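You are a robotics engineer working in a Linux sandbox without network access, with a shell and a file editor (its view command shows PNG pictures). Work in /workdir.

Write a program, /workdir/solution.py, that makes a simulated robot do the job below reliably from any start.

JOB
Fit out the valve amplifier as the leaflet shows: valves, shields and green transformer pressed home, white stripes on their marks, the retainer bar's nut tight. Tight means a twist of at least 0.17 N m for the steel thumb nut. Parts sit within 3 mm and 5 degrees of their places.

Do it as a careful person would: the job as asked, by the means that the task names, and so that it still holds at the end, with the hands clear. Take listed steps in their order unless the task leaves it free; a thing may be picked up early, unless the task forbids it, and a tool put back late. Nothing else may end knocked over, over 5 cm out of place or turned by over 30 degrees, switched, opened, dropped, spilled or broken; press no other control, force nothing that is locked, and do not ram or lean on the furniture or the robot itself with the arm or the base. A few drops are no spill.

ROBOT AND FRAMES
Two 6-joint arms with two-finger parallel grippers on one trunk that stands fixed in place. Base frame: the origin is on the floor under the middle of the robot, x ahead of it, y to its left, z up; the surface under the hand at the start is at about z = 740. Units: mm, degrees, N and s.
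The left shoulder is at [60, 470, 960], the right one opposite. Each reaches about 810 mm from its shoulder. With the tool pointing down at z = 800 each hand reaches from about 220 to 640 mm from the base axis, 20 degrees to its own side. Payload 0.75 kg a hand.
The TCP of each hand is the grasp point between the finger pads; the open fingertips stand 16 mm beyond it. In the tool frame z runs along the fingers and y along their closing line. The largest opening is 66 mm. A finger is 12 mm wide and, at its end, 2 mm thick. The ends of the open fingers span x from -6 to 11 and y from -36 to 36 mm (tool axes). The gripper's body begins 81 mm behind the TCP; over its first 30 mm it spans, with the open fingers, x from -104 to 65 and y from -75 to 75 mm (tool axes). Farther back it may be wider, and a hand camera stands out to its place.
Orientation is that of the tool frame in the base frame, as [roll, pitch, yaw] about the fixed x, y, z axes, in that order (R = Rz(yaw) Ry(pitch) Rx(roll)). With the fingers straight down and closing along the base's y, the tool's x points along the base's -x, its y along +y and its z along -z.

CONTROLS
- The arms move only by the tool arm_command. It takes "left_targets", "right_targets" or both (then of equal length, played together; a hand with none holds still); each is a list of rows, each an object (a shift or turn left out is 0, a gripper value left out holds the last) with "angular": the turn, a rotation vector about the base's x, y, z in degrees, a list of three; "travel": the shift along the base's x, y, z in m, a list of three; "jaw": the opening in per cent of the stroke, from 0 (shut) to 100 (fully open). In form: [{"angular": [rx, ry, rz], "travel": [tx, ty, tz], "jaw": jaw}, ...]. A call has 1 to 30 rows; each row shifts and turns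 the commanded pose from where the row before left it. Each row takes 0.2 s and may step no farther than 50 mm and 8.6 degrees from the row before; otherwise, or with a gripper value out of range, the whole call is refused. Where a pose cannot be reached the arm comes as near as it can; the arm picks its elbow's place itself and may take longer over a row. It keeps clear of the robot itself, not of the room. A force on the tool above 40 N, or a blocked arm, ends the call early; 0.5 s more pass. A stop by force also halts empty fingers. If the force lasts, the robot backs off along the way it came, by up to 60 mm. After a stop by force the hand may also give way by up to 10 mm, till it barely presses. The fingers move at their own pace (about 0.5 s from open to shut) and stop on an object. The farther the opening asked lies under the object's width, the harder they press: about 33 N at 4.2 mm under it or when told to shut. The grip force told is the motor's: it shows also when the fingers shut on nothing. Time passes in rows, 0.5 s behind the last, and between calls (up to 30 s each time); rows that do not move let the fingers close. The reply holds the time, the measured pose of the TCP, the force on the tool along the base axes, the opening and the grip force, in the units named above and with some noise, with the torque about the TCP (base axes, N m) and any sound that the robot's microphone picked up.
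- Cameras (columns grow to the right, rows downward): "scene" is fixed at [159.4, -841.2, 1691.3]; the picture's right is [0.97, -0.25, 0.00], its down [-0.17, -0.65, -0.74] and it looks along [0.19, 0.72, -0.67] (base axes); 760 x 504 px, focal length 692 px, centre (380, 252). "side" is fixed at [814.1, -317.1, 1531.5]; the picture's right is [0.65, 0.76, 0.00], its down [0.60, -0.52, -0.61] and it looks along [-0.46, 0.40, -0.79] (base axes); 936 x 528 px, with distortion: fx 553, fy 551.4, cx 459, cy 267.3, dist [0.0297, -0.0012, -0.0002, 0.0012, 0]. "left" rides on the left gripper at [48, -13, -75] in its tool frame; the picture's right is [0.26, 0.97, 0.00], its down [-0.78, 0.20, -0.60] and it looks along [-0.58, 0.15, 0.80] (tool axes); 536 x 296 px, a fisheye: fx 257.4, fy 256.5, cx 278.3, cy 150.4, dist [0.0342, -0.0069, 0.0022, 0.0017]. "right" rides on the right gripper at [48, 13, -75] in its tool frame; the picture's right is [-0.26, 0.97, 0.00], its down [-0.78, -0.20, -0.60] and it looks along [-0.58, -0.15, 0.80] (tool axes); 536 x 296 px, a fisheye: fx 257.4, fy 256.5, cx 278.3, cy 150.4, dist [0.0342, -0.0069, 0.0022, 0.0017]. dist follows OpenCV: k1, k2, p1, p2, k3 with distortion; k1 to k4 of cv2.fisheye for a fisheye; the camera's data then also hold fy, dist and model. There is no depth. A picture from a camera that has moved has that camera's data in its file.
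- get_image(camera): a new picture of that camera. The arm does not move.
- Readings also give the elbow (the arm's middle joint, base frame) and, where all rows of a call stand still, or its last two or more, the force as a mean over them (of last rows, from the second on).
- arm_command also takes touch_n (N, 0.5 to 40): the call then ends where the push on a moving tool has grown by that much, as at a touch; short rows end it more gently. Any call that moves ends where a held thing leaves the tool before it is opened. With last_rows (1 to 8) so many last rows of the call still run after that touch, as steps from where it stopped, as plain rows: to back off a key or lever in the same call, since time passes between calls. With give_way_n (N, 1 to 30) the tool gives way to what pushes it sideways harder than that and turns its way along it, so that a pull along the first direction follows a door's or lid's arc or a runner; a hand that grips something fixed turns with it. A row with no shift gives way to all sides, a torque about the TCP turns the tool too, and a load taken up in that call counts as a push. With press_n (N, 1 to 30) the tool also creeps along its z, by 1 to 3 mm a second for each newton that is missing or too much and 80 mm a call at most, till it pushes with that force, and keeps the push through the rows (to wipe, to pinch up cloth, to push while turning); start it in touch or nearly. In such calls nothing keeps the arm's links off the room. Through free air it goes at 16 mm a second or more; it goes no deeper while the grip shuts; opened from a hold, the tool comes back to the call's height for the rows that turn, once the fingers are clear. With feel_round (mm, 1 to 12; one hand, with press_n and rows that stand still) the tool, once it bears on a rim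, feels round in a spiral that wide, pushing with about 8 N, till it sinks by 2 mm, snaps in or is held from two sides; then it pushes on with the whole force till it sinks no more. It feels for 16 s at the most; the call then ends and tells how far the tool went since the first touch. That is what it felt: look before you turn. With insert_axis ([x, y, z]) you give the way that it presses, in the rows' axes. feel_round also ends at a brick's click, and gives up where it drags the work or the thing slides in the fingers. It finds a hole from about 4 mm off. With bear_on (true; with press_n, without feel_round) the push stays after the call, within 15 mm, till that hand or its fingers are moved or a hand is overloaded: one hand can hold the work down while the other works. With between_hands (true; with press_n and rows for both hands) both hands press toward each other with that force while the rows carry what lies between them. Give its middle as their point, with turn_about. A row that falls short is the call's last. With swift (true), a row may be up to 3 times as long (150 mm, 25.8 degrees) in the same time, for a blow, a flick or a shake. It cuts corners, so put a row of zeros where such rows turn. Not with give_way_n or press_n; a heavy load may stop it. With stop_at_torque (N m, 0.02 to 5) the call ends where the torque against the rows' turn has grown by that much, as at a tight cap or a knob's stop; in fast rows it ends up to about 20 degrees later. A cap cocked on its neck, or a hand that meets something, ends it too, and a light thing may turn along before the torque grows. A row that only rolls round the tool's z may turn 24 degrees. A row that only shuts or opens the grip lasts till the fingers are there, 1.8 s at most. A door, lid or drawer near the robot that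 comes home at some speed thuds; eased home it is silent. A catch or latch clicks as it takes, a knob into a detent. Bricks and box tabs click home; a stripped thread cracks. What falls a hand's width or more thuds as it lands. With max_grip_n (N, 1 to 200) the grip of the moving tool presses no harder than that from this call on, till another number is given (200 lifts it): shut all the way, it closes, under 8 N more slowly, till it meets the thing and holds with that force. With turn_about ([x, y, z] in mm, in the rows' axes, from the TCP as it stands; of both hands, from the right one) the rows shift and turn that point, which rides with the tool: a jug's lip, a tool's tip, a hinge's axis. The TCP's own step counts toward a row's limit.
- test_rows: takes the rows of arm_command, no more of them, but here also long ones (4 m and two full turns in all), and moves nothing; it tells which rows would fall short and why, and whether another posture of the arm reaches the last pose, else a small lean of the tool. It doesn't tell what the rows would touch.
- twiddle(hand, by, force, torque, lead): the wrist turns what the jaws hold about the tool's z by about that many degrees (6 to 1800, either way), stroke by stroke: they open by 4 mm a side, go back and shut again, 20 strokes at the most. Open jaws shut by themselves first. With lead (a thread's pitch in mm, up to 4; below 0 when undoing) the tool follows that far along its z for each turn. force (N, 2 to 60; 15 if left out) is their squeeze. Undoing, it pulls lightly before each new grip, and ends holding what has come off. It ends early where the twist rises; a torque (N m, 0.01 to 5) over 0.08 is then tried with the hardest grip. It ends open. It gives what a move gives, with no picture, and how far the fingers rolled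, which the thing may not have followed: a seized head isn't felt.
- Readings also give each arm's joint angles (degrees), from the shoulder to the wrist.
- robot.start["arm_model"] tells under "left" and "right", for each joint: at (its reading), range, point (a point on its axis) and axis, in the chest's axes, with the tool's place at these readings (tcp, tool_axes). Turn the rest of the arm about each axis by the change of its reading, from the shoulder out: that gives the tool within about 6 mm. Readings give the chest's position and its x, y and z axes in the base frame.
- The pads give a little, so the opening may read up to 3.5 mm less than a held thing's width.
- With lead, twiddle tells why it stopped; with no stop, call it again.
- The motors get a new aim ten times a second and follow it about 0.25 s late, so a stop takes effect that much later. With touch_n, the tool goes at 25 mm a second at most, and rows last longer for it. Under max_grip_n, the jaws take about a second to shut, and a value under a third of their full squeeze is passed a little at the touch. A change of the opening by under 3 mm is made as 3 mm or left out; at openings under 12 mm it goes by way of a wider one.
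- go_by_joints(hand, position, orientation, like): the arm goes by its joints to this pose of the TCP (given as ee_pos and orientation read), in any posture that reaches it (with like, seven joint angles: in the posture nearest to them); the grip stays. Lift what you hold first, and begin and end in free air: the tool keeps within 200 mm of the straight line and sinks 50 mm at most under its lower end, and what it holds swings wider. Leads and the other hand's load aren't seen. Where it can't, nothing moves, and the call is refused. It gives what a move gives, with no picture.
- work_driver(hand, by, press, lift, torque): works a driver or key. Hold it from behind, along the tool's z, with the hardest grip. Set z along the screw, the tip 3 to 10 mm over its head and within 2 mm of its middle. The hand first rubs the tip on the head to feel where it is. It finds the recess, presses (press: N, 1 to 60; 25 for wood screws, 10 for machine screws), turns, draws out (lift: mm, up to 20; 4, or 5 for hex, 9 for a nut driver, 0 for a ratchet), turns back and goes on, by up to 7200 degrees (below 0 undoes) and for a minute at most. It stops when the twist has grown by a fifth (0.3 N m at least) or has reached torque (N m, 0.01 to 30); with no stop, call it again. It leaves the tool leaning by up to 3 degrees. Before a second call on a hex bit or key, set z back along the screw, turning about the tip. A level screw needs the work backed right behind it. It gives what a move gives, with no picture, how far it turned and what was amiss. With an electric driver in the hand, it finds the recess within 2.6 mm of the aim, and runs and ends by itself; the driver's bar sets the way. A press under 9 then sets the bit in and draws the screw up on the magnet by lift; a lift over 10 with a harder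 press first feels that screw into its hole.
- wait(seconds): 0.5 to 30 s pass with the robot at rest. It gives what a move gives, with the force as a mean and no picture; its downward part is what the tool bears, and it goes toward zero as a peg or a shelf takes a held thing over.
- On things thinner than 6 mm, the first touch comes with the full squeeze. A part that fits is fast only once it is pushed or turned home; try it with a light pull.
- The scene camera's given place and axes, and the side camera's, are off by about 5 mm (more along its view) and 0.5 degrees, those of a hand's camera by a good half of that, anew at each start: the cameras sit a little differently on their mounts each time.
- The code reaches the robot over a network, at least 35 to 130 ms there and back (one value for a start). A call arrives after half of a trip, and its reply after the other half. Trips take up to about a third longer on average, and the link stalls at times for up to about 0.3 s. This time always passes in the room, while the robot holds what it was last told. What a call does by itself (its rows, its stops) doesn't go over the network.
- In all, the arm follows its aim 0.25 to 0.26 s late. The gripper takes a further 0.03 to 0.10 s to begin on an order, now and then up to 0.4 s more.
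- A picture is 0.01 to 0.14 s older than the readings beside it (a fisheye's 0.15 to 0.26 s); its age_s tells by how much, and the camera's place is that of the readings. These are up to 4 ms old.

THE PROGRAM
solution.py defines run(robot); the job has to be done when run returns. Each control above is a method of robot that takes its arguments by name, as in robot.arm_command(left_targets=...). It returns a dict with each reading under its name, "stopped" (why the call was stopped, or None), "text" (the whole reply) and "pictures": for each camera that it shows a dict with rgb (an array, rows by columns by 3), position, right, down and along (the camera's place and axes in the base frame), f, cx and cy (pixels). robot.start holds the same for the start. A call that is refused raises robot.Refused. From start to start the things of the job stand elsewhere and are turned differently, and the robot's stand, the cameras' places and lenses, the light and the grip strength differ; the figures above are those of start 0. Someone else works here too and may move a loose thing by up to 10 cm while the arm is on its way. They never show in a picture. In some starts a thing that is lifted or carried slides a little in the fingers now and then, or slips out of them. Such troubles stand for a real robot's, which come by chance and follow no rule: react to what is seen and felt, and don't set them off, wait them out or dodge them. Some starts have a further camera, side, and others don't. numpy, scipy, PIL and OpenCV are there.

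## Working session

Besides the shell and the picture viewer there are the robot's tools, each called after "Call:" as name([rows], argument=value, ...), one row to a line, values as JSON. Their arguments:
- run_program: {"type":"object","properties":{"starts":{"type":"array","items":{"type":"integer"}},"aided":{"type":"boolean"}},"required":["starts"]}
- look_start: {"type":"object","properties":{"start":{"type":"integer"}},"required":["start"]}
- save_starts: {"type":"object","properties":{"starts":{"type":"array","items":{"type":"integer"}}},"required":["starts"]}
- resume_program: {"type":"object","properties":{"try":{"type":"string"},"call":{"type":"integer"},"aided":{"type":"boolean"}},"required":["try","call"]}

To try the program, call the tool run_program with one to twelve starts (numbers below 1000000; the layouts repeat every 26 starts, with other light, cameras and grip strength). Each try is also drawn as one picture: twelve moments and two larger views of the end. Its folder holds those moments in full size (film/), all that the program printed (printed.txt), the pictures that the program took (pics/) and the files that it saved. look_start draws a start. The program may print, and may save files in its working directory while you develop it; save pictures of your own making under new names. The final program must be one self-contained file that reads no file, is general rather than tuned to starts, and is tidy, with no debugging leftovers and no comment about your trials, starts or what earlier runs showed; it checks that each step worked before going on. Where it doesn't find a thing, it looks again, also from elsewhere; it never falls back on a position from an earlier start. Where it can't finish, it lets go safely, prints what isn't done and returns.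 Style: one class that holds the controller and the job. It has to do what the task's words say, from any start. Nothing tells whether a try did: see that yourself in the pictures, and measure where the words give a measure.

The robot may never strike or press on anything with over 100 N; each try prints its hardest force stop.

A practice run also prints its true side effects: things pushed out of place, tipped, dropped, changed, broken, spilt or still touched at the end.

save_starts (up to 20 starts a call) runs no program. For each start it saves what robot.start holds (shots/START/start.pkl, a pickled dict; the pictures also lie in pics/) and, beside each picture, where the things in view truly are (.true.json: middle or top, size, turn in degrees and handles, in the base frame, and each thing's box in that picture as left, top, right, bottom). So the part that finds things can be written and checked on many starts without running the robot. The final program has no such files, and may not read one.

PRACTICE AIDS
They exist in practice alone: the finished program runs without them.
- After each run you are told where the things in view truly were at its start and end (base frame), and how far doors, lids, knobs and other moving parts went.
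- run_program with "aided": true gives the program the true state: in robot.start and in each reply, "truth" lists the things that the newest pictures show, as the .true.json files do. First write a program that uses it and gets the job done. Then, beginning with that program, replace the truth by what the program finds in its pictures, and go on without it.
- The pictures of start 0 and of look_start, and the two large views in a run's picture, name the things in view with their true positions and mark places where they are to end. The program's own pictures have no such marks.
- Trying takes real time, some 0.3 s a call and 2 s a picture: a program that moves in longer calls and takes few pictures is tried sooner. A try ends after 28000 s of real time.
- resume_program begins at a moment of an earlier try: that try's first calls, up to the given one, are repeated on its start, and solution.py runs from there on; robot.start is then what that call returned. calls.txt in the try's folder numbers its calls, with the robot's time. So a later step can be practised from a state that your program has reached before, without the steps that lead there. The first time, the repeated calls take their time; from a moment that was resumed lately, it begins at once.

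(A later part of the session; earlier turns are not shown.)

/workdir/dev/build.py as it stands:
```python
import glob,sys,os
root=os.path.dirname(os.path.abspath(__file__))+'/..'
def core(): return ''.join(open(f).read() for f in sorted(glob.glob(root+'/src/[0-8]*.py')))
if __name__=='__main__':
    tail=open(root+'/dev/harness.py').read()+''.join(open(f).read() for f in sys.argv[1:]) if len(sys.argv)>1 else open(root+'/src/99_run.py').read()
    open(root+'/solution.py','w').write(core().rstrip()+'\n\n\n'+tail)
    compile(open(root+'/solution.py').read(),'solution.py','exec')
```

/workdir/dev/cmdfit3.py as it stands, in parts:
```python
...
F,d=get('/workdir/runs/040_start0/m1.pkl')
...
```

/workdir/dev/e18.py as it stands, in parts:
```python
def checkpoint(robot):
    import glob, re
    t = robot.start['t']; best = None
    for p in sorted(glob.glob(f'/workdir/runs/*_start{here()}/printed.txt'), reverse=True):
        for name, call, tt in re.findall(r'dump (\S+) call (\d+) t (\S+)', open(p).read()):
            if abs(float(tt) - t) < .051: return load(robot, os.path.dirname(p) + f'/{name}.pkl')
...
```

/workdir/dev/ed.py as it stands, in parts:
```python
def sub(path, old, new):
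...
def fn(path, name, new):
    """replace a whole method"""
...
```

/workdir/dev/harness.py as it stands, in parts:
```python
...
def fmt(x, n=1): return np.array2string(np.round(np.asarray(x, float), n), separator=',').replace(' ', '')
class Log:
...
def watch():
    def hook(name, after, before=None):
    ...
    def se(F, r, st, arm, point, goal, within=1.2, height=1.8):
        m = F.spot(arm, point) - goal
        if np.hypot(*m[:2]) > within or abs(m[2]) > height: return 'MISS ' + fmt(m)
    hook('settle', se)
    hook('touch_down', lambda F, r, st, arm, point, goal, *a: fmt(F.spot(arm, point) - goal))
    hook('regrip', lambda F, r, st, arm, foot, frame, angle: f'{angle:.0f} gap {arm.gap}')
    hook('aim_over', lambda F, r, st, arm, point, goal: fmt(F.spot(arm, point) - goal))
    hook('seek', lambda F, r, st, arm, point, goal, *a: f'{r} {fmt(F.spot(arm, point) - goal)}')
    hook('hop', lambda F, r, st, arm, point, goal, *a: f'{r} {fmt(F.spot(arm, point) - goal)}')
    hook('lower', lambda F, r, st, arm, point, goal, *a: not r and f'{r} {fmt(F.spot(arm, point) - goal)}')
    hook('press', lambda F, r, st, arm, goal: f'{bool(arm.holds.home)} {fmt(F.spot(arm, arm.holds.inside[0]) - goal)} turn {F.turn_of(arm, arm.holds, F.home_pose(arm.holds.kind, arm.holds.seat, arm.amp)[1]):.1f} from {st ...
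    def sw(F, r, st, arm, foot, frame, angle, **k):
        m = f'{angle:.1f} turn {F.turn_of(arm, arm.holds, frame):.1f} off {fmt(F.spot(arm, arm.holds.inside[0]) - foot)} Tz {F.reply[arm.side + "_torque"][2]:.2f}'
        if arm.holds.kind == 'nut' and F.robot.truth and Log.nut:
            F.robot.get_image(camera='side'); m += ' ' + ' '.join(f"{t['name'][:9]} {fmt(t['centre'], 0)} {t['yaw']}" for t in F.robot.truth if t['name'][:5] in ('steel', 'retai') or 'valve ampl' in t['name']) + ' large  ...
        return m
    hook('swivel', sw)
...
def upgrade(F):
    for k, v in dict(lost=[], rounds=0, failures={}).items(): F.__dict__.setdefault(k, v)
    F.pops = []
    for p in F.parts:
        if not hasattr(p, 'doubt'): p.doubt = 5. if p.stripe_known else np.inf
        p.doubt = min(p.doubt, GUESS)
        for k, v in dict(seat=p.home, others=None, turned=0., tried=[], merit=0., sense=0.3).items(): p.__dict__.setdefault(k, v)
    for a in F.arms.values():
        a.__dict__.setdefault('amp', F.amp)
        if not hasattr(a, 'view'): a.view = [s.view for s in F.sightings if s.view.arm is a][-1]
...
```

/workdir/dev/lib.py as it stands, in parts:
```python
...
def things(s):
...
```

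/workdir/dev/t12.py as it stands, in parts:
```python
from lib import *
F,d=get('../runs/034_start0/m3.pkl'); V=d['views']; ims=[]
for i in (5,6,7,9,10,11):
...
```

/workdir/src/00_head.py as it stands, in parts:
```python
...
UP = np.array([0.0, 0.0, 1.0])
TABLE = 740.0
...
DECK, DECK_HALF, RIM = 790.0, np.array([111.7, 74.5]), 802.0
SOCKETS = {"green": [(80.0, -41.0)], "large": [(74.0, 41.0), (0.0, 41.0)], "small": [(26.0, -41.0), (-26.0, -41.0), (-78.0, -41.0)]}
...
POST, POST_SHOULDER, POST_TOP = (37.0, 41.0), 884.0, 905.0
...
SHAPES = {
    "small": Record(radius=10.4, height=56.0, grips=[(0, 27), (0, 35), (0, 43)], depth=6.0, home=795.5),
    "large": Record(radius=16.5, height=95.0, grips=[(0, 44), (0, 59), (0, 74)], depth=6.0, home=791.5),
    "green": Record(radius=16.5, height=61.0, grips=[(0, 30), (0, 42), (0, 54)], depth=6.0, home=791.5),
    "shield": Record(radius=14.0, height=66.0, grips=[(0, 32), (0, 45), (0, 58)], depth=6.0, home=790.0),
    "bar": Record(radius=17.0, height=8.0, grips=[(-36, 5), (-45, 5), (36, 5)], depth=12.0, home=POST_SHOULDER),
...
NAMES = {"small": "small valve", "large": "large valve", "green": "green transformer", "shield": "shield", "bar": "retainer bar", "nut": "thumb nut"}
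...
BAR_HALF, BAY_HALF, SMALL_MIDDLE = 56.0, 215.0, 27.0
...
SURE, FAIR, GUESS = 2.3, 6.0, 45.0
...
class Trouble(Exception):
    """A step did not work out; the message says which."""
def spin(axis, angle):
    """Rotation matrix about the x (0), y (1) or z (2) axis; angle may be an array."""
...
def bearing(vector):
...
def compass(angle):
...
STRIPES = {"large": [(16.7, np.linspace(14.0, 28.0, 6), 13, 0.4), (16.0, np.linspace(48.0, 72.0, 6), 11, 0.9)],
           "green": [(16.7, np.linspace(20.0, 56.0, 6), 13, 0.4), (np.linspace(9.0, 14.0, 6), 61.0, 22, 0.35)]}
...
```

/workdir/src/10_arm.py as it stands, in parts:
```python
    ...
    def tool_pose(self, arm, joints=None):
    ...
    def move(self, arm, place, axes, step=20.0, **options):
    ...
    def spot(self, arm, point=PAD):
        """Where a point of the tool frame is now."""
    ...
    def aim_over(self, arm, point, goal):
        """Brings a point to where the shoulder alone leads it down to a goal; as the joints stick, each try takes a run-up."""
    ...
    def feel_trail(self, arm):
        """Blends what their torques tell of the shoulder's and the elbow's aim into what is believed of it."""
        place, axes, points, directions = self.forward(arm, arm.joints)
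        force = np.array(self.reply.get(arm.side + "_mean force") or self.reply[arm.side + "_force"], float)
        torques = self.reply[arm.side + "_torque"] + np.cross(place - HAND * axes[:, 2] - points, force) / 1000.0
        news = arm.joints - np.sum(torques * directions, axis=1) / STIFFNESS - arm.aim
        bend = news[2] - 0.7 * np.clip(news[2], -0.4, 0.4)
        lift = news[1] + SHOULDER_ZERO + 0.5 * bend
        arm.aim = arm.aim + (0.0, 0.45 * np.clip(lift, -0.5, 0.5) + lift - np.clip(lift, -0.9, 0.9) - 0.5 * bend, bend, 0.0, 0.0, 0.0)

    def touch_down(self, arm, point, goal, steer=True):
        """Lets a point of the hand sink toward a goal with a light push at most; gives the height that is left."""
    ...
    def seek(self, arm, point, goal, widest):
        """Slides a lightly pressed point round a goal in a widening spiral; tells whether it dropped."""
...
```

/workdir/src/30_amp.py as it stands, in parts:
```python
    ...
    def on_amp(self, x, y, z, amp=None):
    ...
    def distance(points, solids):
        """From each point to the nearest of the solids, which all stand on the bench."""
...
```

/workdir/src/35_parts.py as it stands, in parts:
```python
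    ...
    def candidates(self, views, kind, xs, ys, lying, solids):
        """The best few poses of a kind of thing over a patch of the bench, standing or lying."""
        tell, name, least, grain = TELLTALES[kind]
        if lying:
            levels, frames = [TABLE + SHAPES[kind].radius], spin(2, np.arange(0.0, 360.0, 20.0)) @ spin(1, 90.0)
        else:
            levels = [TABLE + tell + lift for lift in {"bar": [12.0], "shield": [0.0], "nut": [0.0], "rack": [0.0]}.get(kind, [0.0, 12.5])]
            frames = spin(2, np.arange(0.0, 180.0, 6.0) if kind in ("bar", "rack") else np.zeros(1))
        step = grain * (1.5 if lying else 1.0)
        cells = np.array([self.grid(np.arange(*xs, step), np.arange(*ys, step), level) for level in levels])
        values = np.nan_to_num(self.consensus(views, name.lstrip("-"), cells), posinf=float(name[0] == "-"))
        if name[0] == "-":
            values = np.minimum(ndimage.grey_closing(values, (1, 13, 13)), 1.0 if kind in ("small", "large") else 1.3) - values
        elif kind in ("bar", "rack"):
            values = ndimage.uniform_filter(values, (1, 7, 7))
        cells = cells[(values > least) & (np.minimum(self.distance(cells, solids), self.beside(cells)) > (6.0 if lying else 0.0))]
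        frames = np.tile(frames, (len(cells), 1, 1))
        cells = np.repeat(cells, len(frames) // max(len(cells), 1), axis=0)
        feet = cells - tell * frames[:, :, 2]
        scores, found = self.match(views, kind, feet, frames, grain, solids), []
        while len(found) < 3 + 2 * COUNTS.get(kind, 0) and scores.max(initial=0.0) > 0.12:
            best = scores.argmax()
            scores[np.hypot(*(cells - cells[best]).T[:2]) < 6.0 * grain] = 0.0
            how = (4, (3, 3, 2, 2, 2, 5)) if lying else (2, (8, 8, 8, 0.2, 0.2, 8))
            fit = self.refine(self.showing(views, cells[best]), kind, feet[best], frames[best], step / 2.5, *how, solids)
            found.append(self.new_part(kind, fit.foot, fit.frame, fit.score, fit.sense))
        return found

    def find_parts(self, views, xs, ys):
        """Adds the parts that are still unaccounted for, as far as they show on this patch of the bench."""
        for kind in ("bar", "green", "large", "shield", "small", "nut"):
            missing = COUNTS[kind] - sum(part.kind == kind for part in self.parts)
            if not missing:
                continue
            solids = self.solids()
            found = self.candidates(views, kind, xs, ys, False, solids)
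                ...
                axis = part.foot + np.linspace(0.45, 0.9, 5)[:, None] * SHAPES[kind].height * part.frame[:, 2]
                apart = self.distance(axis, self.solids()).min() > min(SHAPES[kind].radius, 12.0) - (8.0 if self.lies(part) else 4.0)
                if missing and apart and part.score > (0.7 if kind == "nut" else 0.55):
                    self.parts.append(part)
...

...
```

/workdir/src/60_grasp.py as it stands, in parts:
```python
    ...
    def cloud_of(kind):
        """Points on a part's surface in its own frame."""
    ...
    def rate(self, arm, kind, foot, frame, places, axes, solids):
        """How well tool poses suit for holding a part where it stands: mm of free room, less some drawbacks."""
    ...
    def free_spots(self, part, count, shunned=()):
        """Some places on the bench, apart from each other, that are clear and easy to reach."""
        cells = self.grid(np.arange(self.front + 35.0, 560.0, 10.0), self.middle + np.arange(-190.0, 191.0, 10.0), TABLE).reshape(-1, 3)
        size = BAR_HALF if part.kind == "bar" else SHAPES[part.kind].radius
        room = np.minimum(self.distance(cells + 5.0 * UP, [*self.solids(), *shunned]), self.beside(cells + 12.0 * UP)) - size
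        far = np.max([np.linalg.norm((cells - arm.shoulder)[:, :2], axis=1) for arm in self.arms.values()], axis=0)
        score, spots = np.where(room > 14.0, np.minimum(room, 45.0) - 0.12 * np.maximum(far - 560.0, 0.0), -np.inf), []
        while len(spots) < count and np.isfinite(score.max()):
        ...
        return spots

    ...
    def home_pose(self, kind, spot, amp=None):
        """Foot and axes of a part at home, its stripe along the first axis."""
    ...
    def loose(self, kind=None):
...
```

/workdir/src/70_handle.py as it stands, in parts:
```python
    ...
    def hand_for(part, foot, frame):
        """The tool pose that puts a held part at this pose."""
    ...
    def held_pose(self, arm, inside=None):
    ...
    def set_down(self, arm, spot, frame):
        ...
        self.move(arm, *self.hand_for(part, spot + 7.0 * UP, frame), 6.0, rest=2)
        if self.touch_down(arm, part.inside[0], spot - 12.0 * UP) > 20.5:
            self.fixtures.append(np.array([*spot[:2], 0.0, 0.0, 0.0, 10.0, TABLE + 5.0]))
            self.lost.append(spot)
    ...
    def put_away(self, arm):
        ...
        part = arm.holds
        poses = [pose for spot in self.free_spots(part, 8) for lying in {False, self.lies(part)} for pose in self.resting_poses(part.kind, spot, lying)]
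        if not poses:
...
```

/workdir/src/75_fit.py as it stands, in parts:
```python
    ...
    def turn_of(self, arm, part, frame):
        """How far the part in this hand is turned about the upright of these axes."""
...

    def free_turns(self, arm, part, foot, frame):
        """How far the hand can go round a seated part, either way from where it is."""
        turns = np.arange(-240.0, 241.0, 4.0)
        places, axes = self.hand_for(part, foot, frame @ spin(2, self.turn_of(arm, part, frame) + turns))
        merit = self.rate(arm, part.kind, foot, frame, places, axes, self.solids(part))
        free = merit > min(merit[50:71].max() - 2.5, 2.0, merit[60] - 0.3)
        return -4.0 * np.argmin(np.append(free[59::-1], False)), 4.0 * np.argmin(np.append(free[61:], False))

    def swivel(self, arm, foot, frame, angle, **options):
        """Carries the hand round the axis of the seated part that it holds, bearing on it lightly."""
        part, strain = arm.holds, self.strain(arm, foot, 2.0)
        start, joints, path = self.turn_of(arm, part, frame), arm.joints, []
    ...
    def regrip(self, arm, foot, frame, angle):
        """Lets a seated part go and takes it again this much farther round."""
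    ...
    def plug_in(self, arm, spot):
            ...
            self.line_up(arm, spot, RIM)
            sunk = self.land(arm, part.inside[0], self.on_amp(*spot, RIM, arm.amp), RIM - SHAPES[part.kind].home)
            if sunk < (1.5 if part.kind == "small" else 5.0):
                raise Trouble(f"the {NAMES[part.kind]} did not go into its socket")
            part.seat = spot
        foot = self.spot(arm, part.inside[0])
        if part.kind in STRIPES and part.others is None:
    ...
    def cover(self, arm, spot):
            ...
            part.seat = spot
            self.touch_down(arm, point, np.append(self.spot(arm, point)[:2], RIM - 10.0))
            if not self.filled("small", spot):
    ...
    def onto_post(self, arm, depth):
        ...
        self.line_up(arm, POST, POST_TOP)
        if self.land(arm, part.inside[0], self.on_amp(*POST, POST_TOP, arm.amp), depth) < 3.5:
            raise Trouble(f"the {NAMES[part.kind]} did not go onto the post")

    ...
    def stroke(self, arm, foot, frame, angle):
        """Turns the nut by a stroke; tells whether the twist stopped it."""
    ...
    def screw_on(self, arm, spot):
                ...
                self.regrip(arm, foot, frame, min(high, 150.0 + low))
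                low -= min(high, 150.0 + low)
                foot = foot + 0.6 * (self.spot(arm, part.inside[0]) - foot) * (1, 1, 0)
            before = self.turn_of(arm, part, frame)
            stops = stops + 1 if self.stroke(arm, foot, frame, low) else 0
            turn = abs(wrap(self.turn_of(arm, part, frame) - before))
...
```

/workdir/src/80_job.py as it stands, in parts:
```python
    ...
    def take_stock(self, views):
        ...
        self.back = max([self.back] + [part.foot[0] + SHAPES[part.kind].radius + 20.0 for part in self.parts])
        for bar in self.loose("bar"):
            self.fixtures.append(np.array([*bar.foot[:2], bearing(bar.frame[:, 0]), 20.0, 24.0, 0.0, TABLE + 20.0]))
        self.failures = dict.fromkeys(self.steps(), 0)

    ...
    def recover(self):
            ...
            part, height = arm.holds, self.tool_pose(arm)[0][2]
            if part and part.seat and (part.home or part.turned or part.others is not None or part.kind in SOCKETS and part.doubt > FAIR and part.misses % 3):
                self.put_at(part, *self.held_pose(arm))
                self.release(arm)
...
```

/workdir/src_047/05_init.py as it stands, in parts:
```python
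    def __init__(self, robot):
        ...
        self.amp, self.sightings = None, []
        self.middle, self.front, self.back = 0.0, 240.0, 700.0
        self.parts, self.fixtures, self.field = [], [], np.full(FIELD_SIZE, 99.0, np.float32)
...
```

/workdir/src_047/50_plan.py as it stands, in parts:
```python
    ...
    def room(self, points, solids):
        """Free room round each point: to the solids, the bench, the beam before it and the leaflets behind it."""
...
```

```bash
cd /workdir/dev; export PYTHONPATH=$PYTHONPATH:.; cp -r ../src ../src_052; cat > /tmp/p1.py <<'E'
from ed import *
# A
sub('src/10_arm.py','''        force = np.array(self.reply.get(arm.side + "_mean force") or self.reply[arm.side + "_force"], float)
''','''        mean = None if self.reply.get("stopped") else self.reply.get(arm.side + "_mean force")
        force = np.array(mean or self.reply[arm.side + "_force"], float)
''')
sub('src/80_job.py','''            if part and part.seat and (part.home or part.turned or part.others is not None or part.kind in SOCKETS and part.doubt > FAIR and part.misses % 3):
''','''            seated = part and part.seat and self.held_pose(arm)[0][2] < (POST_TOP if part.seat == POST else RIM) + 1.5
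            if seated and (part.home or part.turned or part.others is not None or part.kind in SOCKETS and part.doubt > FAIR and part.misses % 3):
''')
# B
sub('src/05_init.py','self.middle, self.front, self.back = 0.0, 240.0, 700.0','self.middle, self.front, self.near, self.back = 0.0, 240.0, 330.0, 700.0')
sub('src/80_job.py','''        for bar in self.loose("bar"):
            self.fixtures.append(np.array([*bar.foot[:2], bearing(bar.frame[:, 0]), 20.0, 24.0, 0.0, TABLE + 20.0]))
''','''        self.near = max(self.front + 35.0, min((part.foot[0] + 10.0 for part in self.parts), default=0.0))
        for bar in self.loose("bar"):
            self.fixtures.append(np.array([*bar.foot[:2], bearing(bar.frame[:, 0]), 20.0, 24.0, 0.0, TABLE + 13.0]))
''')
sub('src/70_handle.py','''        if self.touch_down(arm, part.inside[0], spot - 12.0 * UP) > 20.5:
''','''        left = self.touch_down(arm, part.inside[0], spot - 12.0 * UP)
        if left < 2.0:
            self.near = max(self.near, spot[0] + 35.0)
            raise Trouble("the bench does not reach this far")
        if left > 20.5:
''')
# C
sub('src/60_grasp.py','''np.arange(self.front + 35.0, 560.0, 10.0)''','''np.arange(self.near, 560.0, 10.0)''')
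sub('src/60_grasp.py','''        size = BAR_HALF if part.kind == "bar" else SHAPES[part.kind].radius
''','''        size, ample = SHAPES[part.kind].radius, 80.0 if part.kind == "bar" else 45.0
''')
sub('src/60_grasp.py','np.minimum(room, 45.0) - 0.12','np.minimum(room, ample) - 0.12')
fn('src/60_grasp.py','resting_poses','''
    def resting_poses(self, part, spot, lying=False):
        """The ways in which a part has room to stand or lie on a spot of the bench; a stripe had best point as it will at home."""
        shape, solids = SHAPES[part.kind], self.solids(part)
        if lying:
            poses = [(spot + shape.radius * UP - shape.height / 2 * frame[:, 2], frame) for frame in spin(2, np.arange(0.0, 360.0, 45.0)) @ spin(1, 90.0)]
        else:
            poses = [(spot, frame) for frame in self.home_pose(part.kind, POST)[1] @ spin(2, np.arange(0.0, 180.0 if part.kind == "bar" else 1.0, 30.0))]
        return [(foot, frame) for foot, frame in poses if self.room(foot + self.cloud_of(part.kind) @ frame.T + 3.0 * UP, solids).min() > 7.0]
''')
sub('src/60_grasp.py','self.resting_poses(part.kind, spot, lying)','self.resting_poses(part, spot, lying)')
sub('src/70_handle.py','self.resting_poses(part.kind, spot, lying)','self.resting_poses(part, spot, lying)')
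sub('src/35_parts.py','{"bar": [12.0], "shield": [0.0], "nut": [0.0], "rack": [0.0]}.get(kind, [0.0, 12.5])','([0.0] if kind in ("shield", "nut", "rack") else [0.0, 12.5])')
sub('src/35_parts.py','''                apart = self.distance(axis, self.solids()).min() >''','''                apart = self.distance(axis, [solid for solid in self.solids() if solid[6] > TABLE + 13.5]).min() >''')
# D
fn('src/75_fit.py','free_turns','''
    def free_turns(self, arm, part, foot, frame):
        """The range of turns through which the hand can go round a seated part, from where it is."""
        turns = np.arange(-240.0, 241.0, 4.0)
        places, axes = self.hand_for(part, foot, frame @ spin(2, self.turn_of(arm, part, frame) + turns))
        merit = self.rate(arm, part.kind, foot, frame, places, axes, self.solids(part))
        here = np.argmin(np.abs(turns) + 999.0 * (merit < -50.0))
        runs = ndimage.label(merit > max(min(merit[np.abs(turns - turns[here]) < 42.0].max() - 2.5, 2.0, merit[here] - 0.3), -50.0))[0]
        free = turns[runs == runs[here]] if runs[here] else np.zeros(1)
        return free.min(), free.max()
''')
sub('src/75_fit.py','''                low -= min(high, 150.0 + low)
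                foot = foot + 0.6 * (self.spot(arm, part.inside[0]) - foot) * (1, 1, 0)
''','''                foot = foot + 0.6 * (self.spot(arm, part.inside[0]) - foot) * (1, 1, 0)
                low = self.free_turns(arm, part, foot, frame)[0]
''')
sub('src/75_fit.py','self.stroke(arm, foot, frame, low)','self.stroke(arm, foot, frame, np.clip(low, -150.0, -12.0))')
# E
fn('src/10_arm.py','land','''
    def land(self, arm, point, mouth, depth, enough):
        """Feels a point of the held part into a mouth, also trying before and behind it, which the camera tells worst; tells whether it sank enough."""
        ahead, rim = compass(bearing(self.tool_pose(arm)[1][:, 1]) - 90.0), mouth[2]
        for attempt, offset in enumerate((0.0, -3.0, 3.0, 0.0, -5.5, 5.5)):
            if attempt:
                place, axes = self.tool_pose(arm)
                self.move(arm, place + (rim + 5.0 - self.spot(arm, point)[2]) * UP, axes, 6.0, rest=2)
            goal = np.append((mouth + offset * ahead)[:2], rim)
            self.aim_over(arm, point, goal)
            rim = max(rim, rim - 3.5 + self.touch_down(arm, point, goal - 3.5 * UP, False))
            if self.spot(arm, point)[2] < rim - 2.8 or self.seek(arm, point, goal, 2.4):
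                self.touch_down(arm, point, np.append(self.spot(arm, point)[:2], rim - depth))
            if self.spot(arm, point)[2] < rim - enough:
                return True
        return False
''')
sub('src/75_fit.py','''            sunk = self.land(arm, part.inside[0], self.on_amp(*spot, RIM, arm.amp), RIM - SHAPES[part.kind].home)
            if sunk < (1.5 if part.kind == "small" else 5.0):
                raise Trouble(f"the {NAMES[part.kind]} did not go into its socket")
            part.seat = spot
''','''            mouth = self.on_amp(*spot, RIM, arm.amp)
            if not self.land(arm, part.inside[0], mouth, RIM - SHAPES[part.kind].home, 2.6 if part.kind == "small" else 5.0):
                raise Trouble(f"the {NAMES[part.kind]} did not go into its socket")
            part.seat, foot = spot, self.spot(arm, part.inside[0])
            if part.kind in STRIPES and np.hypot(*(foot - mouth)[:2]) > 3.0:
                self.regrip(arm, np.append(mouth[:2], foot[2]), arm.amp[1], 0.0)
''')
sub('src/75_fit.py','''        if self.land(arm, part.inside[0], self.on_amp(*POST, POST_TOP, arm.amp), depth) < 3.5:
''','''        if not self.land(arm, part.inside[0], self.on_amp(*POST, POST_TOP, arm.amp), depth, 0.5 * depth - 1.0):
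''')
E
python3 /tmp/p1.py && sed -i 's/for k, v in dict(lost=\[\], rounds=0, failures={})/for k, v in dict(lost=[], rounds=0, failures={}, near=F.front + 35)/' harness.py && python3 - <<'E'
from ed import *
sub('dev/harness.py',"    hook('hop',","    hook('land', lambda F, r, st, arm, point, goal, *a: f'{r} {fmt((F.spot(arm, point) - goal) @ spin(2, bearing(F.tool_pose(arm)[1][:, 1]) - 90))}')\n    hook('hop',")
E
python3 build.py e18.py; python3 st2.py | sort -k2,2 -s | awk '$2=="large"||$2=="green"' | cut -c1-150; grep -n "def distance" -A14 ../src/30_amp.py
```

```text
2_start28 green [-0.9,-2.9,4.3] t2 [-2.7,-0.1,0.1] | t2 [0.2,-0.1,7.] | RAISED
2_start28 green [-0.3,-3.4,4.2] t2 [-0.5,1.4,0.3] | t2 [0.1,-0.2,7.2] | RAISED
2_start28 green [-1.5,-1.3,4.2] t1 [-1.,0.4,0.3] | t2 [1.5,-0.1,-0.8]
2_start32 green [-1.,-0.2,0.6] t3 [-1.4,0.6,-4.3] | t3 [0.3,-0.3,1.6]
2_start39 green [1.5,-0.6,-0.7] t3 [0.6,0.4,5.3] | s5 True [-1.8,-1.6,-1.8] | t4 [0.3,0.4,2.5]
2_start41 green [-0.3,0.9,0.7] t3 [-2.,0.1,4.2] | s8 True [2.2,0.4,-5.7] | t3 [0.,0.3,1.2]
2_start44 green [-2.1,0.5,1.6] t3 [-1.8,0.8,3.] | s5 True [0.3,-0.1,-2.6] | t2 [0.4,0.5,0.1]
2_start47 green [-0.8,1.,0.2] t2 [-0.,-0.1,-1.5] | t3 [0.4,0.8,1.5]
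2_start48 green [1.1,1.,0.7] t2 [-0.5,-0.8,-2.4] | t3 [0.,0.3,1.4]
2_start49 green [0.1,-0.1,-0.7] t2 [-1.,-1.,-0.6] | t3 [0.3,0.7,2.4]
2_start50 green [0.8,0.1,-1.2] t1 [-1.1,0.5,-1.] | t3 [0.8,0.3,2.3]
2_start51 green [-0.,1.2,-0.1] t2 [-0.1,-1.3,-1.7] | t3 [1.,1.3,1.1]
2_start62 green [-2.5,0.5,3.1] t5 [-1.2,2.,1.2] | s13 False [2.7,-1.5,-2.2] | RAISED
2_start62 green [-2.6,0.9,2.9] t5 [-0.5,1.6,1.4] | s8 True [2.4,1.2,-4.3] | t2 [0.6,0.7,-0.8]
2_start68 green [-1.8,-1.,1.4] t4 [-0.8,-1.5,-4.] | t2 [0.7,-0.7,0.4]
2_start28 large [-1.4,-0.3,-1.7] t1 [-0.,0.1,-0.2] | t3 [1.,0.8,3.9]
2_start28 large [0.6,-0.2,-0.6] t2 [-0.8,0.6,-1.9] | t3 [0.3,-0.5,2.6]
2_start32 large [-0.7,-0.6,0.4] t1 [-0.1,0.,-0.8] | t3 [0.2,-0.4,1.5]
2_start39 large [0.6,0.1,-0.2] t3 [-0.,0.8,0.5] | t3 [0.6,-0.7,2.6]
2_start39 large [0.1,-0.3,-1.] t3 [-0.5,-0.3,-0.2] | t3 [0.5,0.6,2.6]
2_start41 large [2.4,-0.3,-1.1] t2 [0.3,-0.4,5.7] | s13 False [2.8,0.8,2.2] | RAISED
2_start41 large [2.9,-0.8,-1.9] t3 [-0.5,0.7,6.3] | s13 False [2.3,0.5,2.9] | RAISED
2_start41 large [-2.2,0.4,-0.3] t5 [-0.5,-0.4,-2.1] | t3 [0.6,0.5,2.2]
2_start41 large [-1.6,0.7,0.4] t3 [-0.1,-0.6,3.1] | s2 True [-0.,0.3,-8.2] | t3 [1.7,0.5,1.2]
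2_start44 large [0.8,-2.,-0.2] t3 [-1.4,-1.4,4.7] | s11 True [1.,2.1,-3.3] | t3 [0.,-1.6,2.1]
2_start44 large [-1.,-0.1,-0.9] t3 [-0.8,1.,-0.8] | t3 [0.5,-0.5,2.7]
2_start47 large [-0.5,-0.,-0.5] t4 [-0.8,0.,-3.] | t3 [0.6,0.7,2.4]
2_start47 large [0.5,0.2,-0.4] t2 [-0.6,-0.3,-1.] | t3 [0.4,-0.4,2.1]
2_start48 large [1.1,-0.2,-0.1] t3 [-0.5,-0.6,-0.7] | t3 [0.9,1.4,2.3]
2_start48 large [2.9,1.3,-2.] t3 [-0.3,-2.9,6.4] | s13 False [2.1,-0.7,2.8] | RAISED
2_start48 large [3.2,0.8,-2.3] t2 [-0.5,-1.4,7.5] | s13 False [1.5,0.,3.9] | RAISED
2_start48 large [0.5,0.8,-1.1] t3 [-1.,0.3,-2.3] | t3 [0.3,-0.4,2.5]
2_start49 large [-1.2,0.4,-1.3] t4 [-0.3,0.1,-3.1] | t2 [0.2,0.4,3.1]
2_start49 large [0.9,0.5,-1.6] t3 [-0.9,0.9,-2.3] | t3 [0.1,-0.4,3.2]
2_start50 large [-0.4,-0.6,-1.2] t3 [-0.1,0.4,-2.2] | t3 [0.4,-0.7,3.1]
2_start50 large [-3.2,1.2,1.2] t4 [-1.,0.1,2.3] | s2 True [-1.8,-2.2,-9.5] | t2 [0.4,0.5,0.6]
2_start51 large [-2.9,1.2,0.5] t3 [-0.9,1.9,4.] | s8 True [0.1,0.8,-6.2] | t3 [0.1,0.1,2.5]
2_start51 large [1.6,-0.2,-0.3] t5 [-0.9,1.6,4.9] | s2 True [-0.5,-0.7,-5.9] | t3 [-0.1,-0.4,2.4]
2_start62 large [0.7,0.9,-1.3] t3 [-1.6,0.,-3.4] | t2 [0.,0.2,3.4]
2_start62 large [-0.1,0.5,-0.9] t1 [-0.6,0.2,-0.8] | t3 [0.6,-0.7,2.8]
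2_start68 large [1.5,0.7,0.5] t1 [-0.8,0.5,-0.9] | t4 [-0.5,-0.,0.8]
2_start68 large [0.5,-0.9,-0.9] t2 [-0.8,-0.5,-1.] | t3 [0.4,0.5,2.7]
15:    def distance(points, solids):
16-        """From each point to the nearest of the solids, which all stand on the bench."""
17-        xs, ys, zs = np.moveaxis(points, -1, 0).astype(np.float32, order="C")
18-        nearest = np.full(xs.shape, 99.0, np.float32)
19-        for x, y, yaw, half_x, half_y, radius, top in np.array(solids).tolist():
20-            dx, dy, above = xs - x, ys - y, zs - top
21-            if half_x or half_y:
22-                cos, sin = compass(yaw)[:2].tolist()
23-                dx, dy = np.abs(dx * cos + dy * sin) - half_x, np.abs(dy * cos - dx * sin) - half_y
24-                aside = np.sqrt(np.maximum(dx, 0) ** 2 + np.maximum(dy, 0) ** 2) + np.minimum(np.maximum(dx, dy), 0) - radius
25-            else:
26-                aside = np.sqrt(dx * dx + dy * dy) - radius
27-            outside = np.sqrt(np.maximum(aside, 0) ** 2 + np.maximum(above, 0) ** 2)
28-            nearest = np.minimum(nearest, outside + np.minimum(np.maximum(aside, above), 0))
29-        return nearest
```

```bash
cd /workdir/dev; export PYTHONPATH=$PYTHONPATH:.; cat > /tmp/p2.py <<'E'
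from ed import *
fn('src/10_arm.py','land','''
    def sink(self, arm, point, level):
        self.touch_down(arm, point, np.append(self.spot(arm, point)[:2], level))

    def land(self, arm, point, mouth, depth, enough):
        """Feels a point of the held part into a mouth, also before and behind it, which the camera tells worst; tells whether it sank enough."""
        ahead, rim = compass(bearing(self.tool_pose(arm)[1][:, 1]) - 90.0), mouth[2]
        for attempt, offset in enumerate((0.0, -3.0, 3.0, 0.0, -5.5, 5.5)):
            if attempt:
                place, axes = self.tool_pose(arm)
                self.move(arm, place + (rim + 5.0 - self.spot(arm, point)[2]) * UP, axes, 6.0, rest=2)
            goal = np.append((mouth + offset * ahead)[:2], rim)
            self.aim_over(arm, point, goal)
            self.touch_down(arm, point, goal - 3.5 * UP, False)
            rim = max(rim, self.spot(arm, point)[2])
            if self.spot(arm, point)[2] < rim - 2.6:
                self.sink(arm, point, rim - depth)
            if self.spot(arm, point)[2] > rim - enough and self.seek(arm, point, goal, 2.4):
                self.sink(arm, point, rim - depth)
            if self.spot(arm, point)[2] < rim - enough:
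                return True
        return False
''')
sub('src/75_fit.py','self.touch_down(arm, point, np.append(self.spot(arm, point)[:2], RIM - 10.0))','self.sink(arm, point, RIM - 10.0)')
E
python3 /tmp/p2.py; python3 build.py e18.py; grep -n "^dump" ../runs/052_start{41,48,51,28,44,68,50}/printed.txt | awk -F: '{print $1,$3}' | sed 's/..\/runs\///; s/\/printed.txt//' | awk '{printf "%s %s@%s; ", $1,$3,$5}'; grep "====\|raised\|STOPPED\|END\|HEARD.*\(pop\|thud\)\|SLIP" ../runs/052_start{32,44}/printed.txt | cut -c1-190
```

```text
052_start41 survey@67; 052_start41 m0@67; 052_start41 m1@90; 052_start41 m2@133; 052_start41 m3@183; 052_start41 m4@214; 052_start41 m5@225; 052_start41 m6@280; 052_start41 m7@305; 052_start41 m8@345; 052_start41 m9@372; 052_start41 m10@411; 052_start41 m11@461; 052_start41 m12@508; 052_start41 m13@534; 052_start41 m14@577; 052_start41 m15@620; 052_start41 m16@667; 052_start41 m17@701; 052_start41 m18@1002; 052_start48 survey@67; 052_start48 m0@67; 052_start48 m1@130; 052_start48 m2@172; 052_start48 m3@216; 052_start48 m4@265; 052_start48 m5@298; 052_start48 m6@335; 052_start48 m7@376; 052_start48 m8@405; 052_start48 m9@415; 052_start48 m10@473; 052_start48 m11@518; 052_start48 m12@553; 052_start48 m13@587; 052_start48 m14@624; 052_start48 m15@745; 052_start48 m16@820; 052_start51 survey@67; 052_start51 m0@67; 052_start51 m1@122; 052_start51 m2@186; 052_start51 m3@214; 052_start51 m4@286; 052_start51 m5@331; 052_start51 m6@374; 052_start51 m7@417; 052_start51 m8@442; 052_start51 m9@491; 052_start51 m10@517; 052_start51 m11@526; 052_start51 m12@564; 052_start51 m13@565; 052_start28 survey@67; 052_start28 m0@67; 052_start28 m1@110; 052_start28 m2@147; 052_start28 m3@162; 052_start28 m4@172; 052_start28 m5@212; 052_start28 m6@249; 052_start28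 m7@286; 052_start28 m8@324; 052_start28 m9@366; 052_start28 m10@419; 052_start28 m11@430; 052_start28 m12@450; 052_start28 m13@489; 052_start28 m14@538; 052_start28 m15@559; 052_start28 m16@604; 052_start28 m17@618; 052_start28 m18@723; 052_start28 m19@742; 052_start28 m20@903; 052_start44 survey@67; 052_start44 m0@67; 052_start44 m1@134; 052_start44 m2@171; 052_start44 m3@202; 052_start44 m4@251; 052_start44 m5@285; 052_start44 m6@308; 052_start44 m7@336; 052_start44 m8@370; 052_start44 m9@395; 052_start44 m10@432; 052_start44 m11@475; 052_start44 m12@515; 052_start44 m13@580; 052_start44 m14@605; 052_start44 m15@661; 052_start44 m16@665; 052_start44 m17@737; 052_start44 m18@793; 052_start44 m19@849; 052_start44 m20@905; 052_start68 survey@67; 052_start68 m0@67; 052_start68 m1@103; 052_start68 m2@131; 052_start68 m3@172; 052_start68 m4@202; 052_start68 m5@227; 052_start68 m6@264; 052_start68 m7@304; 052_start68 m8@331; 052_start68 m9@337; 052_start68 m10@409; 052_start68 m11@465; 052_start68 m12@508; 052_start68 m13@559; 052_start68 m14@615; 052_start68 m15@671; 052_start68 m16@727; 052_start50 survey@67; 052_start50 m0@67; 052_start50 m1@95; 052_start50 m2@129; 052_start50 m3@159; 052_start50 m4@207; 052_start50 m5@257; 052_start50 m6@272; 052_start50 m7@344; 052_start50 m8@379; 052_start50 m9@415; 052_start50 m10@460; 052_start50 m11@495; 052_start50 m12@496; 052_start50 m13@496; 052_start50 m14@496; 052_start50 m15@496; ../runs/052_start32/printed.txt:  #75 next_move(0) ==== large (74.0, 41.0): large at [647.,59.,740.] left merit -2.8 lean 45 head -27 h 44 aside [328.,115.,740.] t 136
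../runs/052_start32/printed.txt:  advance raised: the fingers met something over a large valve
../runs/052_start32/printed.txt:  #86 next_move(0) ==== large (74.0, 41.0): large at [647.,59.,740.] left merit -4.3 lean 45 head -27 h 44 aside [328.,115.,740.] t 170
../runs/052_start32/printed.txt:  advance raised: the fingers met something over a large valve
../runs/052_start32/printed.txt:   STOPPED 97 stopped in row 6 (left hand): the force on the tool passed its limit at 40 N (the readings
../runs/052_start32/printed.txt:  #102 next_move(0) ==== green (80.0, -41.0): green at [447.,-84.,752.] left merit 9.8 lean 35 head -38 h 54 aside None t 208
../runs/052_start32/printed.txt:  #142 next_move(0) ==== small (26.0, -41.0): small at [379.,-140.,750.] right merit 4.0 lean 70 head 1 h 37 aside [388.,-85.,740.] t 262
../runs/052_start32/printed.txt:  #169 next_move(0) ==== small (26.0, -41.0): large at [648.,59.,740.] left merit -4.6 lean -40 head -207 h 74 aside [398.,135.,740.] t 333
../runs/052_start32/printed.txt:  advance raised: the fingers met something over a large valve
../runs/052_start32/printed.txt:  #184 next_move(0) ==== small (26.0, -41.0): small at [389.,-83.,740.] left merit 9.7 lean 25 head -33 h 35 aside None t 392
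../runs/052_start32/printed.txt:  #221 next_move(0) ==== large (0.0, 41.0): large at [648.,59.,740.] left merit -4.8 lean 45 head -57 h 44 aside [408.,-145.,740.] t 472
../runs/052_start32/printed.txt:  advance raised: the fingers met something over a large valve
../runs/052_start32/printed.txt:  #233 next_move(0) ==== large (0.0, 41.0): large at [647.,59.,740.] left merit -5.8 lean 45 head -27 h 44 aside [408.,-145.,740.] t 502
../runs/052_start32/printed.txt:  advance raised: the fingers met something over a large valve
../runs/052_start32/printed.txt:  #247 next_move(0) ==== large (0.0, 41.0): large at [311.,39.,741.] left merit 10.5 lean 25 head 12 h 59 aside None t 536
../runs/052_start32/printed.txt:  #285 next_move(0) ==== small (-26.0, -41.0): small at [377.,-6.,751.] right merit 2.5 lean 65 head -52 h 29 aside [328.,85.,740.] t 605
../runs/052_start32/printed.txt:  #316 next_move(0) ==== small (-26.0, -41.0): small at [330.,86.,741.] left merit 10.5 lean 15 head -108 h 43 aside None t 668
../runs/052_start32/printed.txt:  #351 next_move(0) ==== small (-78.0, -41.0): small at [583.,-8.,752.] right merit -18.8 lean 120 head -11 h 25 aside [408.,-117.,750.] t 731
../runs/052_start32/printed.txt:  advance raised: neither hand can take the small valve to its place
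../runs/052_start32/printed.txt:END {('large', (74.0, 41.0)): 3, ('small', (26.0, -41.0)): 1, ('large', (0.0, 41.0)): 2, ('small', (-78.0, -41.0)): 1} left [('large', (74.0, 41.0)), ('small'
../runs/052_start44/printed.txt:  #69 next_move(0) ==== large (74.0, 41.0): large at [620.,43.,740.] left merit 5.6 lean 35 head -32 h 74 aside None t 116
../runs/052_start44/printed.txt:  advance raised: the stripe of the large valve has to be looked at again
../runs/052_start44/printed.txt:  #141 next_move(0) ==== large (74.0, 41.0): large at [475.,90.,793.] left merit 8.1 lean 10 head -91 h 59 aside None t 234
../runs/052_start44/printed.txt:  advance raised: the stripe of the large valve has to be looked at again
../runs/052_start44/printed.txt:  #173 next_move(0) ==== large (74.0, 41.0): large at [476.,89.,792.] right merit 9.0 lean 45 head 68 h 44 aside None t 282
../runs/052_start44/printed.txt:  #205 next_move(0) ==== green (80.0, -41.0): green at [253.,26.,740.] left merit 10.6 lean 15 head -173 h 42 aside None t 332
../runs/052_start44/printed.txt:  #251 next_move(0) ==== small (26.0, -41.0): small at [298.,292.,740.] left merit 10.3 lean 15 head -98 h 43 aside None t 400
../runs/052_start44/printed.txt:  #285 next_move(0) ==== small (-26.0, -41.0): large at [541.,-61.,752.] right merit 10.5 lean 20 head 35 h 59 aside [274.,86.,740.] t 462
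../runs/052_start44/printed.txt:  #308 next_move(0) ==== small (-26.0, -41.0): small at [605.,-52.,741.] right merit 0.8 lean 50 head 68 h 43 aside [274.,226.,740.] t 518
../runs/052_start44/printed.txt:  #336 next_move(0) ==== small (-26.0, -41.0): small at [274.,226.,741.] left merit 10.3 lean 15 head -133 h 35 aside None t 577
../runs/052_start44/printed.txt:  #370 next_move(0) ==== small (-78.0, -41.0): large at [274.,86.,740.] left merit 11.0 lean 15 head -133 h 59 aside [314.,286.,740.] t 638
../runs/052_start44/printed.txt:  #395 next_move(0) ==== small (-78.0, -41.0): small at [360.,23.,748.] left merit -3.2 lean 70 head -209 h 29 aside None t 690
../runs/052_start44/printed.txt:  #434 next_move(0) ==== large (0.0, 41.0): large at [311.,286.,740.] left merit 10.8 lean 10 head -65 h 59 aside None t 765
../runs/052_start44/printed.txt:  #475 next_move(0) ==== shield (26.0, -41.0): shield at [560.,205.,739.] left merit 8.2 lean 15 head -119 h 58 aside None t 817
../runs/052_start44/printed.txt:  #515 next_move(0) ==== shield (-26.0, -41.0): shield at [470.,312.,739.] left merit 9.3 lean 15 head -68 h 32 aside None t 875
../runs/052_start44/printed.txt:  #580 next_move(0) ==== shield (-78.0, -41.0): shield at [557.,58.,739.] right merit 5.9 lean 55 head 61 h 58 aside [274.,86.,740.] t 958
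../runs/052_start44/printed.txt:  #605 next_move(0) ==== shield (-78.0, -41.0): shield at [274.,86.,740.] left merit 9.4 lean 15 head -148 h 32 aside None t 998
../runs/052_start44/printed.txt:   HEARD 640 ['heard: pop']
../runs/052_start44/printed.txt:  #661 next_move(0) ==== bar (37.0, 41.0): bar at [305.,-30.,752.] left merit 6.4 lean 15 head -83 h 11 aside None t 1075
../runs/052_start44/printed.txt:  advance raised: a retainer bar is not where it was
../runs/052_start44/printed.txt:  next_move raised: it is not to be seen
../runs/052_start44/printed.txt:  advance raised: it is not to be seen
../runs/052_start44/printed.txt:  next_move raised: it is not to be seen
../runs/052_start44/printed.txt:  advance raised: it is not to be seen
../runs/052_start44/printed.txt:  next_move raised: it is not to be seen
../runs/052_start44/printed.txt:  advance raised: it is not to be seen
../runs/052_start44/printed.txt:  next_move raised: it is not to be seen
../runs/052_start44/printed.txt:  advance raised: it is not to be seen
../runs/052_start44/printed.txt:END {('large', (74.0, 41.0)): 2, ('bar', (37.0, 41.0)): 5} left [('bar', (37.0, 41.0)), ('nut', (37.0, 41.0))] real 2441 cpu 210
```

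```bash
cd /workdir/dev; export PYTHONPATH=$PYTHONPATH:.; python3 - <<'E'
from lib import *
for s in (6,3):
    print('layout',s)
    for t in sorted(things(s),key=lambda t:t['name']): print('  ',t['name'],t['centre'],t['size'],t['yaw'],t['tilt'])
E
ls ../shots/6/pics ../runs/052_start32; sed -n 1,50p ../runs/052_start32/printed.txt | cut -c1-200
```

```text
layout 6
   green transformer [449.0, -80.0, 781.0] [33.0, 33.0, 61.0] -73.0 0
   large valve [647.0, 65.0, 787.0] [33.0, 33.0, 95.0] 175.0 0
   large valve [313.0, 41.0, 787.0] [33.0, 33.0, 95.0] -3.0 0
   orange block [460.0, 313.0, 765.0] [38.0, 38.0, 50.0] -94.0 0
   retainer bar [341.0, -123.0, 756.0] [112.0, 34.0, 8.0] -88.0 0
   short cream block [380.0, 313.0, 752.0] [38.0, 38.0, 25.0] -90.0 0
   small valve [611.0, -5.0, 750.0] [21.0, 21.0, 56.0] 80.0 90
   small valve [406.0, -135.0, 750.0] [21.0, 21.0, 56.0] 92.0 90
   small valve [394.0, -23.0, 751.0] [21.0, 21.0, 56.0] 39.0 90
   steel thumb nut [362.0, 26.0, 747.0] [24.0, 24.0, 14.0] 74.0 0
   valve amplifier [526.0, 155.0, 822.0] [224.0, 150.0, 165.0] -85.0 0
   valve rack [528.0, -61.0, 751.0] [110.0, 210.0, 22.0] -98.0 0
   valve shield [368.0, 260.0, 773.0] [28.0, 28.0, 66.0] 15.0 0
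   valve shield [349.0, 184.0, 773.0] [28.0, 28.0, 66.0] 149.0 0
   valve shield [403.0, 75.0, 773.0] [28.0, 28.0, 66.0] 41.0 0
   wooden rest [341.0, -123.0, 746.0] [48.0, 39.0, 12.0] 2.0 0
layout 3
   green transformer [656.0, -10.0, 770.0] [33.0, 33.0, 61.0] -88.0 0
   large valve [310.0, 113.0, 787.0] [33.0, 33.0, 95.0] -59.0 0
   large valve [341.0, -179.0, 787.0] [33.0, 33.0, 95.0] 89.0 0
   orange block [460.0, 313.0, 765.0] [38.0, 38.0, 50.0] -94.0 0
   retainer bar [335.0, -82.0, 756.0] [112.0, 34.0, 8.0] -85.0 0
   short cream block [380.0, 313.0, 752.0] [38.0, 38.0, 25.0] -90.0 0
   small valve [651.0, -103.0, 768.0] [21.0, 21.0, 56.0] 14.0 0
   small valve [640.0, 157.0, 782.0] [21.0, 21.0, 56.0] 90.0 0
   small valve [678.0, -163.0, 768.0] [21.0, 21.0, 56.0] 33.0 0
   steel thumb nut [635.0, 158.0, 747.0] [24.0, 24.0, 14.0] 36.0 0
   valve amplifier [502.0, 114.0, 822.0] [224.0, 150.0, 165.0] -89.0 0
   valve rack [518.0, -81.0, 751.0] [110.0, 210.0, 22.0] -90.0 0
   valve shield [348.0, 191.0, 773.0] [28.0, 28.0, 66.0] 162.0 0
   valve shield [363.0, 247.0, 773.0] [28.0, 28.0, 66.0] 140.0 0
   valve shield [370.0, 15.0, 773.0] [28.0, 28.0, 66.0] 42.0 0
   wooden rest [335.0, -82.0, 746.0] [48.0, 39.0, 12.0] 5.0 0
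../runs/052_start32:
calls.txt
film
film.png
m0.pkl
m1.pkl
m10.pkl
m11.pkl
m12.pkl
m2.pkl
m3.pkl
m4.pkl
m5.pkl
m6.pkl
m7.pkl
m8.pkl
m9.pkl
pics
printed.txt
solution.py
survey.pkl

../shots/6/pics:
000_left.json
000_left.png
000_left.true.json
000_right.json
000_right.png
000_right.true.json
000_scene.json
000_scene.png
000_scene.true.json
000_side.json
000_side.png
000_side.true.json
dump survey call 67 t 81.2
  #67 read_stripe(0) doubt 6.1 dir -165.3 true (-163.0, 0)
  #67 read_stripe(0) doubt 45.0 dir -4.2 true (-93.0, 0)
  #67 read_stripe(0) doubt 45.0 dir -4.0 true (85.0, 0)
  #67 take_stock(0) bar[341.,-127.,750.]1.04 green[448.,-85.,751.]1.16 large[313.,39.,740.]1.10 large[647.,59.,740.]0.84 shield[404.,72.,739.]1.21 shield[351.,181.,739.]1.11 shield[370.,257.,739.]1.07
dump m0 call 67 t 81.2
  #67 lookout(0) large left score 0.94
  #70 confirm(0) v0 score 0.75 moved [-2.1,-0.3,0.7] z 740.3 tilt [-0.1,0.2]
  #70 read_stripe(0) doubt 45.0 dir 135.8 true (-93.0, 0)
  #70 lookout(0) large left score 1.08
  #72 confirm(0) v1 score 0.68 moved [-1.9,4.9,-0.9] z 739.5 tilt [-0.2,0.3]
  #72 read_stripe(0) doubt 45.0 dir -84.2 true (-93.0, 0)
  #72 lookout(0) large left score 1.09
  #75 confirm(0) v2 score 0.82 moved [1.9,-4.2,1.3] z 740.7 tilt [-0.1,0.6]
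  #75 read_stripe(0) doubt 1.2 dir -93.3 true (-93.0, 0)
  #75 lookout(0) large left score -8.07
  #75 next_move(0) ==== large (74.0, 41.0): large at [647.,59.,740.] left merit -2.8 lean 45 head -27 h 44 aside [328.,115.,740.] t 136
  #78 confirm(0) v3 score 1.06 moved [-0.,0.3,0.] z 739.9 tilt [-0.3,-0.2]
  #84 touch_down(2) [0.6,-1.7,8.4]
  #85 lower(6) False [0.4,-2.,47.5]
  advance raised: the fingers met something over a large valve
large valve: the fingers met something over a large valve
dump m1 call 86 t 169.8
  #86 lookout(0) large left score -8.04
  #86 next_move(0) ==== large (74.0, 41.0): large at [647.,59.,740.] left merit -4.3 lean 45 head -27 h 44 aside [328.,115.,740.] t 170
  #89 confirm(0) v0 score 0.95 moved [0.6,-0.2,-0.1] z 739.8 tilt [-0.8,-0.1]
  #95 touch_down(2) [1.8,-2.8,8.2]
  #96 lower(6) False [2.1,-2.7,44.7]
  advance raised: the fingers met something over a large valve
large valve: the fingers met something over a large valve
   STOPPED 97 stopped in row 6 (left hand): the force on the tool passed its limit at 40 N (the readings
large valve: the left arm was stopped: stopped in row 6 (left hand): the force on the tool passed its limit at 40 N (the readings are from after the stop); the commanded pose is now the measured one
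dump m2 call 98 t 199.0
  #98 lookout(0) green right score 1.01
  #102 confirm(0) v0 score 0.85 moved [-1.4,1.8,0.7] z 751.9 tilt [-0.1,0.]
  #102 read_stripe(0) doubt 0.9 dir -165.4 true (-163.0, 0)
  #102 next_move(0) ==== green (80.0, -41.0): green at [447.,-84.,752.] left merit 9.8 lean 35 head -38 h 54 aside None t 208
  #107 confirm(0) v1 score 1.27 moved [0.2,-1.2,-0.1] z 751.8 tilt [-0.2,0.3]
  #111 confirm(0) v2 score 1.18 moved [0.1,-0.,-0.7] z 751.1 tilt [-0.1,0.3]
  #111 read_stripe(0) doubt 0.9 dir -165.3 true (-163.0, 0)
  #117 inspect(1) v3 share 0.67/0.69 change [0.3,0.1,2.4,0.,-0.1] gap 31.6
  #119 inspect(1) v4 share 0.82/0.79 change [0.3,0.5,2.6,-0.4,-0.1] gap 31.6
  #119 sight_again(0) fit 0.79 share 0.92 n 156 off [-5.3,-1.7,-0.1] [-0.1,-0.1,-2.5] | true-est (tool x,y,z) [-0.7,0.,0.5] tilt 0 est [-0.3,0.4]
  #121 inspect(1) v5 share 0.69/0.72 change [0.3,-0.1,2.5,0.,-0.1] gap 31.6
  #121 sight_again(0) fit 0.72 share 0.94 n 232 off [-5.3,-1.6,-0.2] [-0.2,-0.1,-2.5] | true-est (tool x,y,z) [-1.,-0.2,0.6] tilt 1 est [0.3,-0.4]
  #123 aim_over(1) [0.4,-1.1,5.2]
  #126 touch_down(3) [-1.4,0.6,-4.3]
  #129 touch_down(3) [0.3,-0.3,1.6]
  #130 inspect(1) v6 share 0.72/0.50 change [0.1,-0.4,2.,-0.9,-0.] gap 31.6
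  #130 read_stripe(0) doubt 1.4 dir -155.4 true (-153.0, 2)
```

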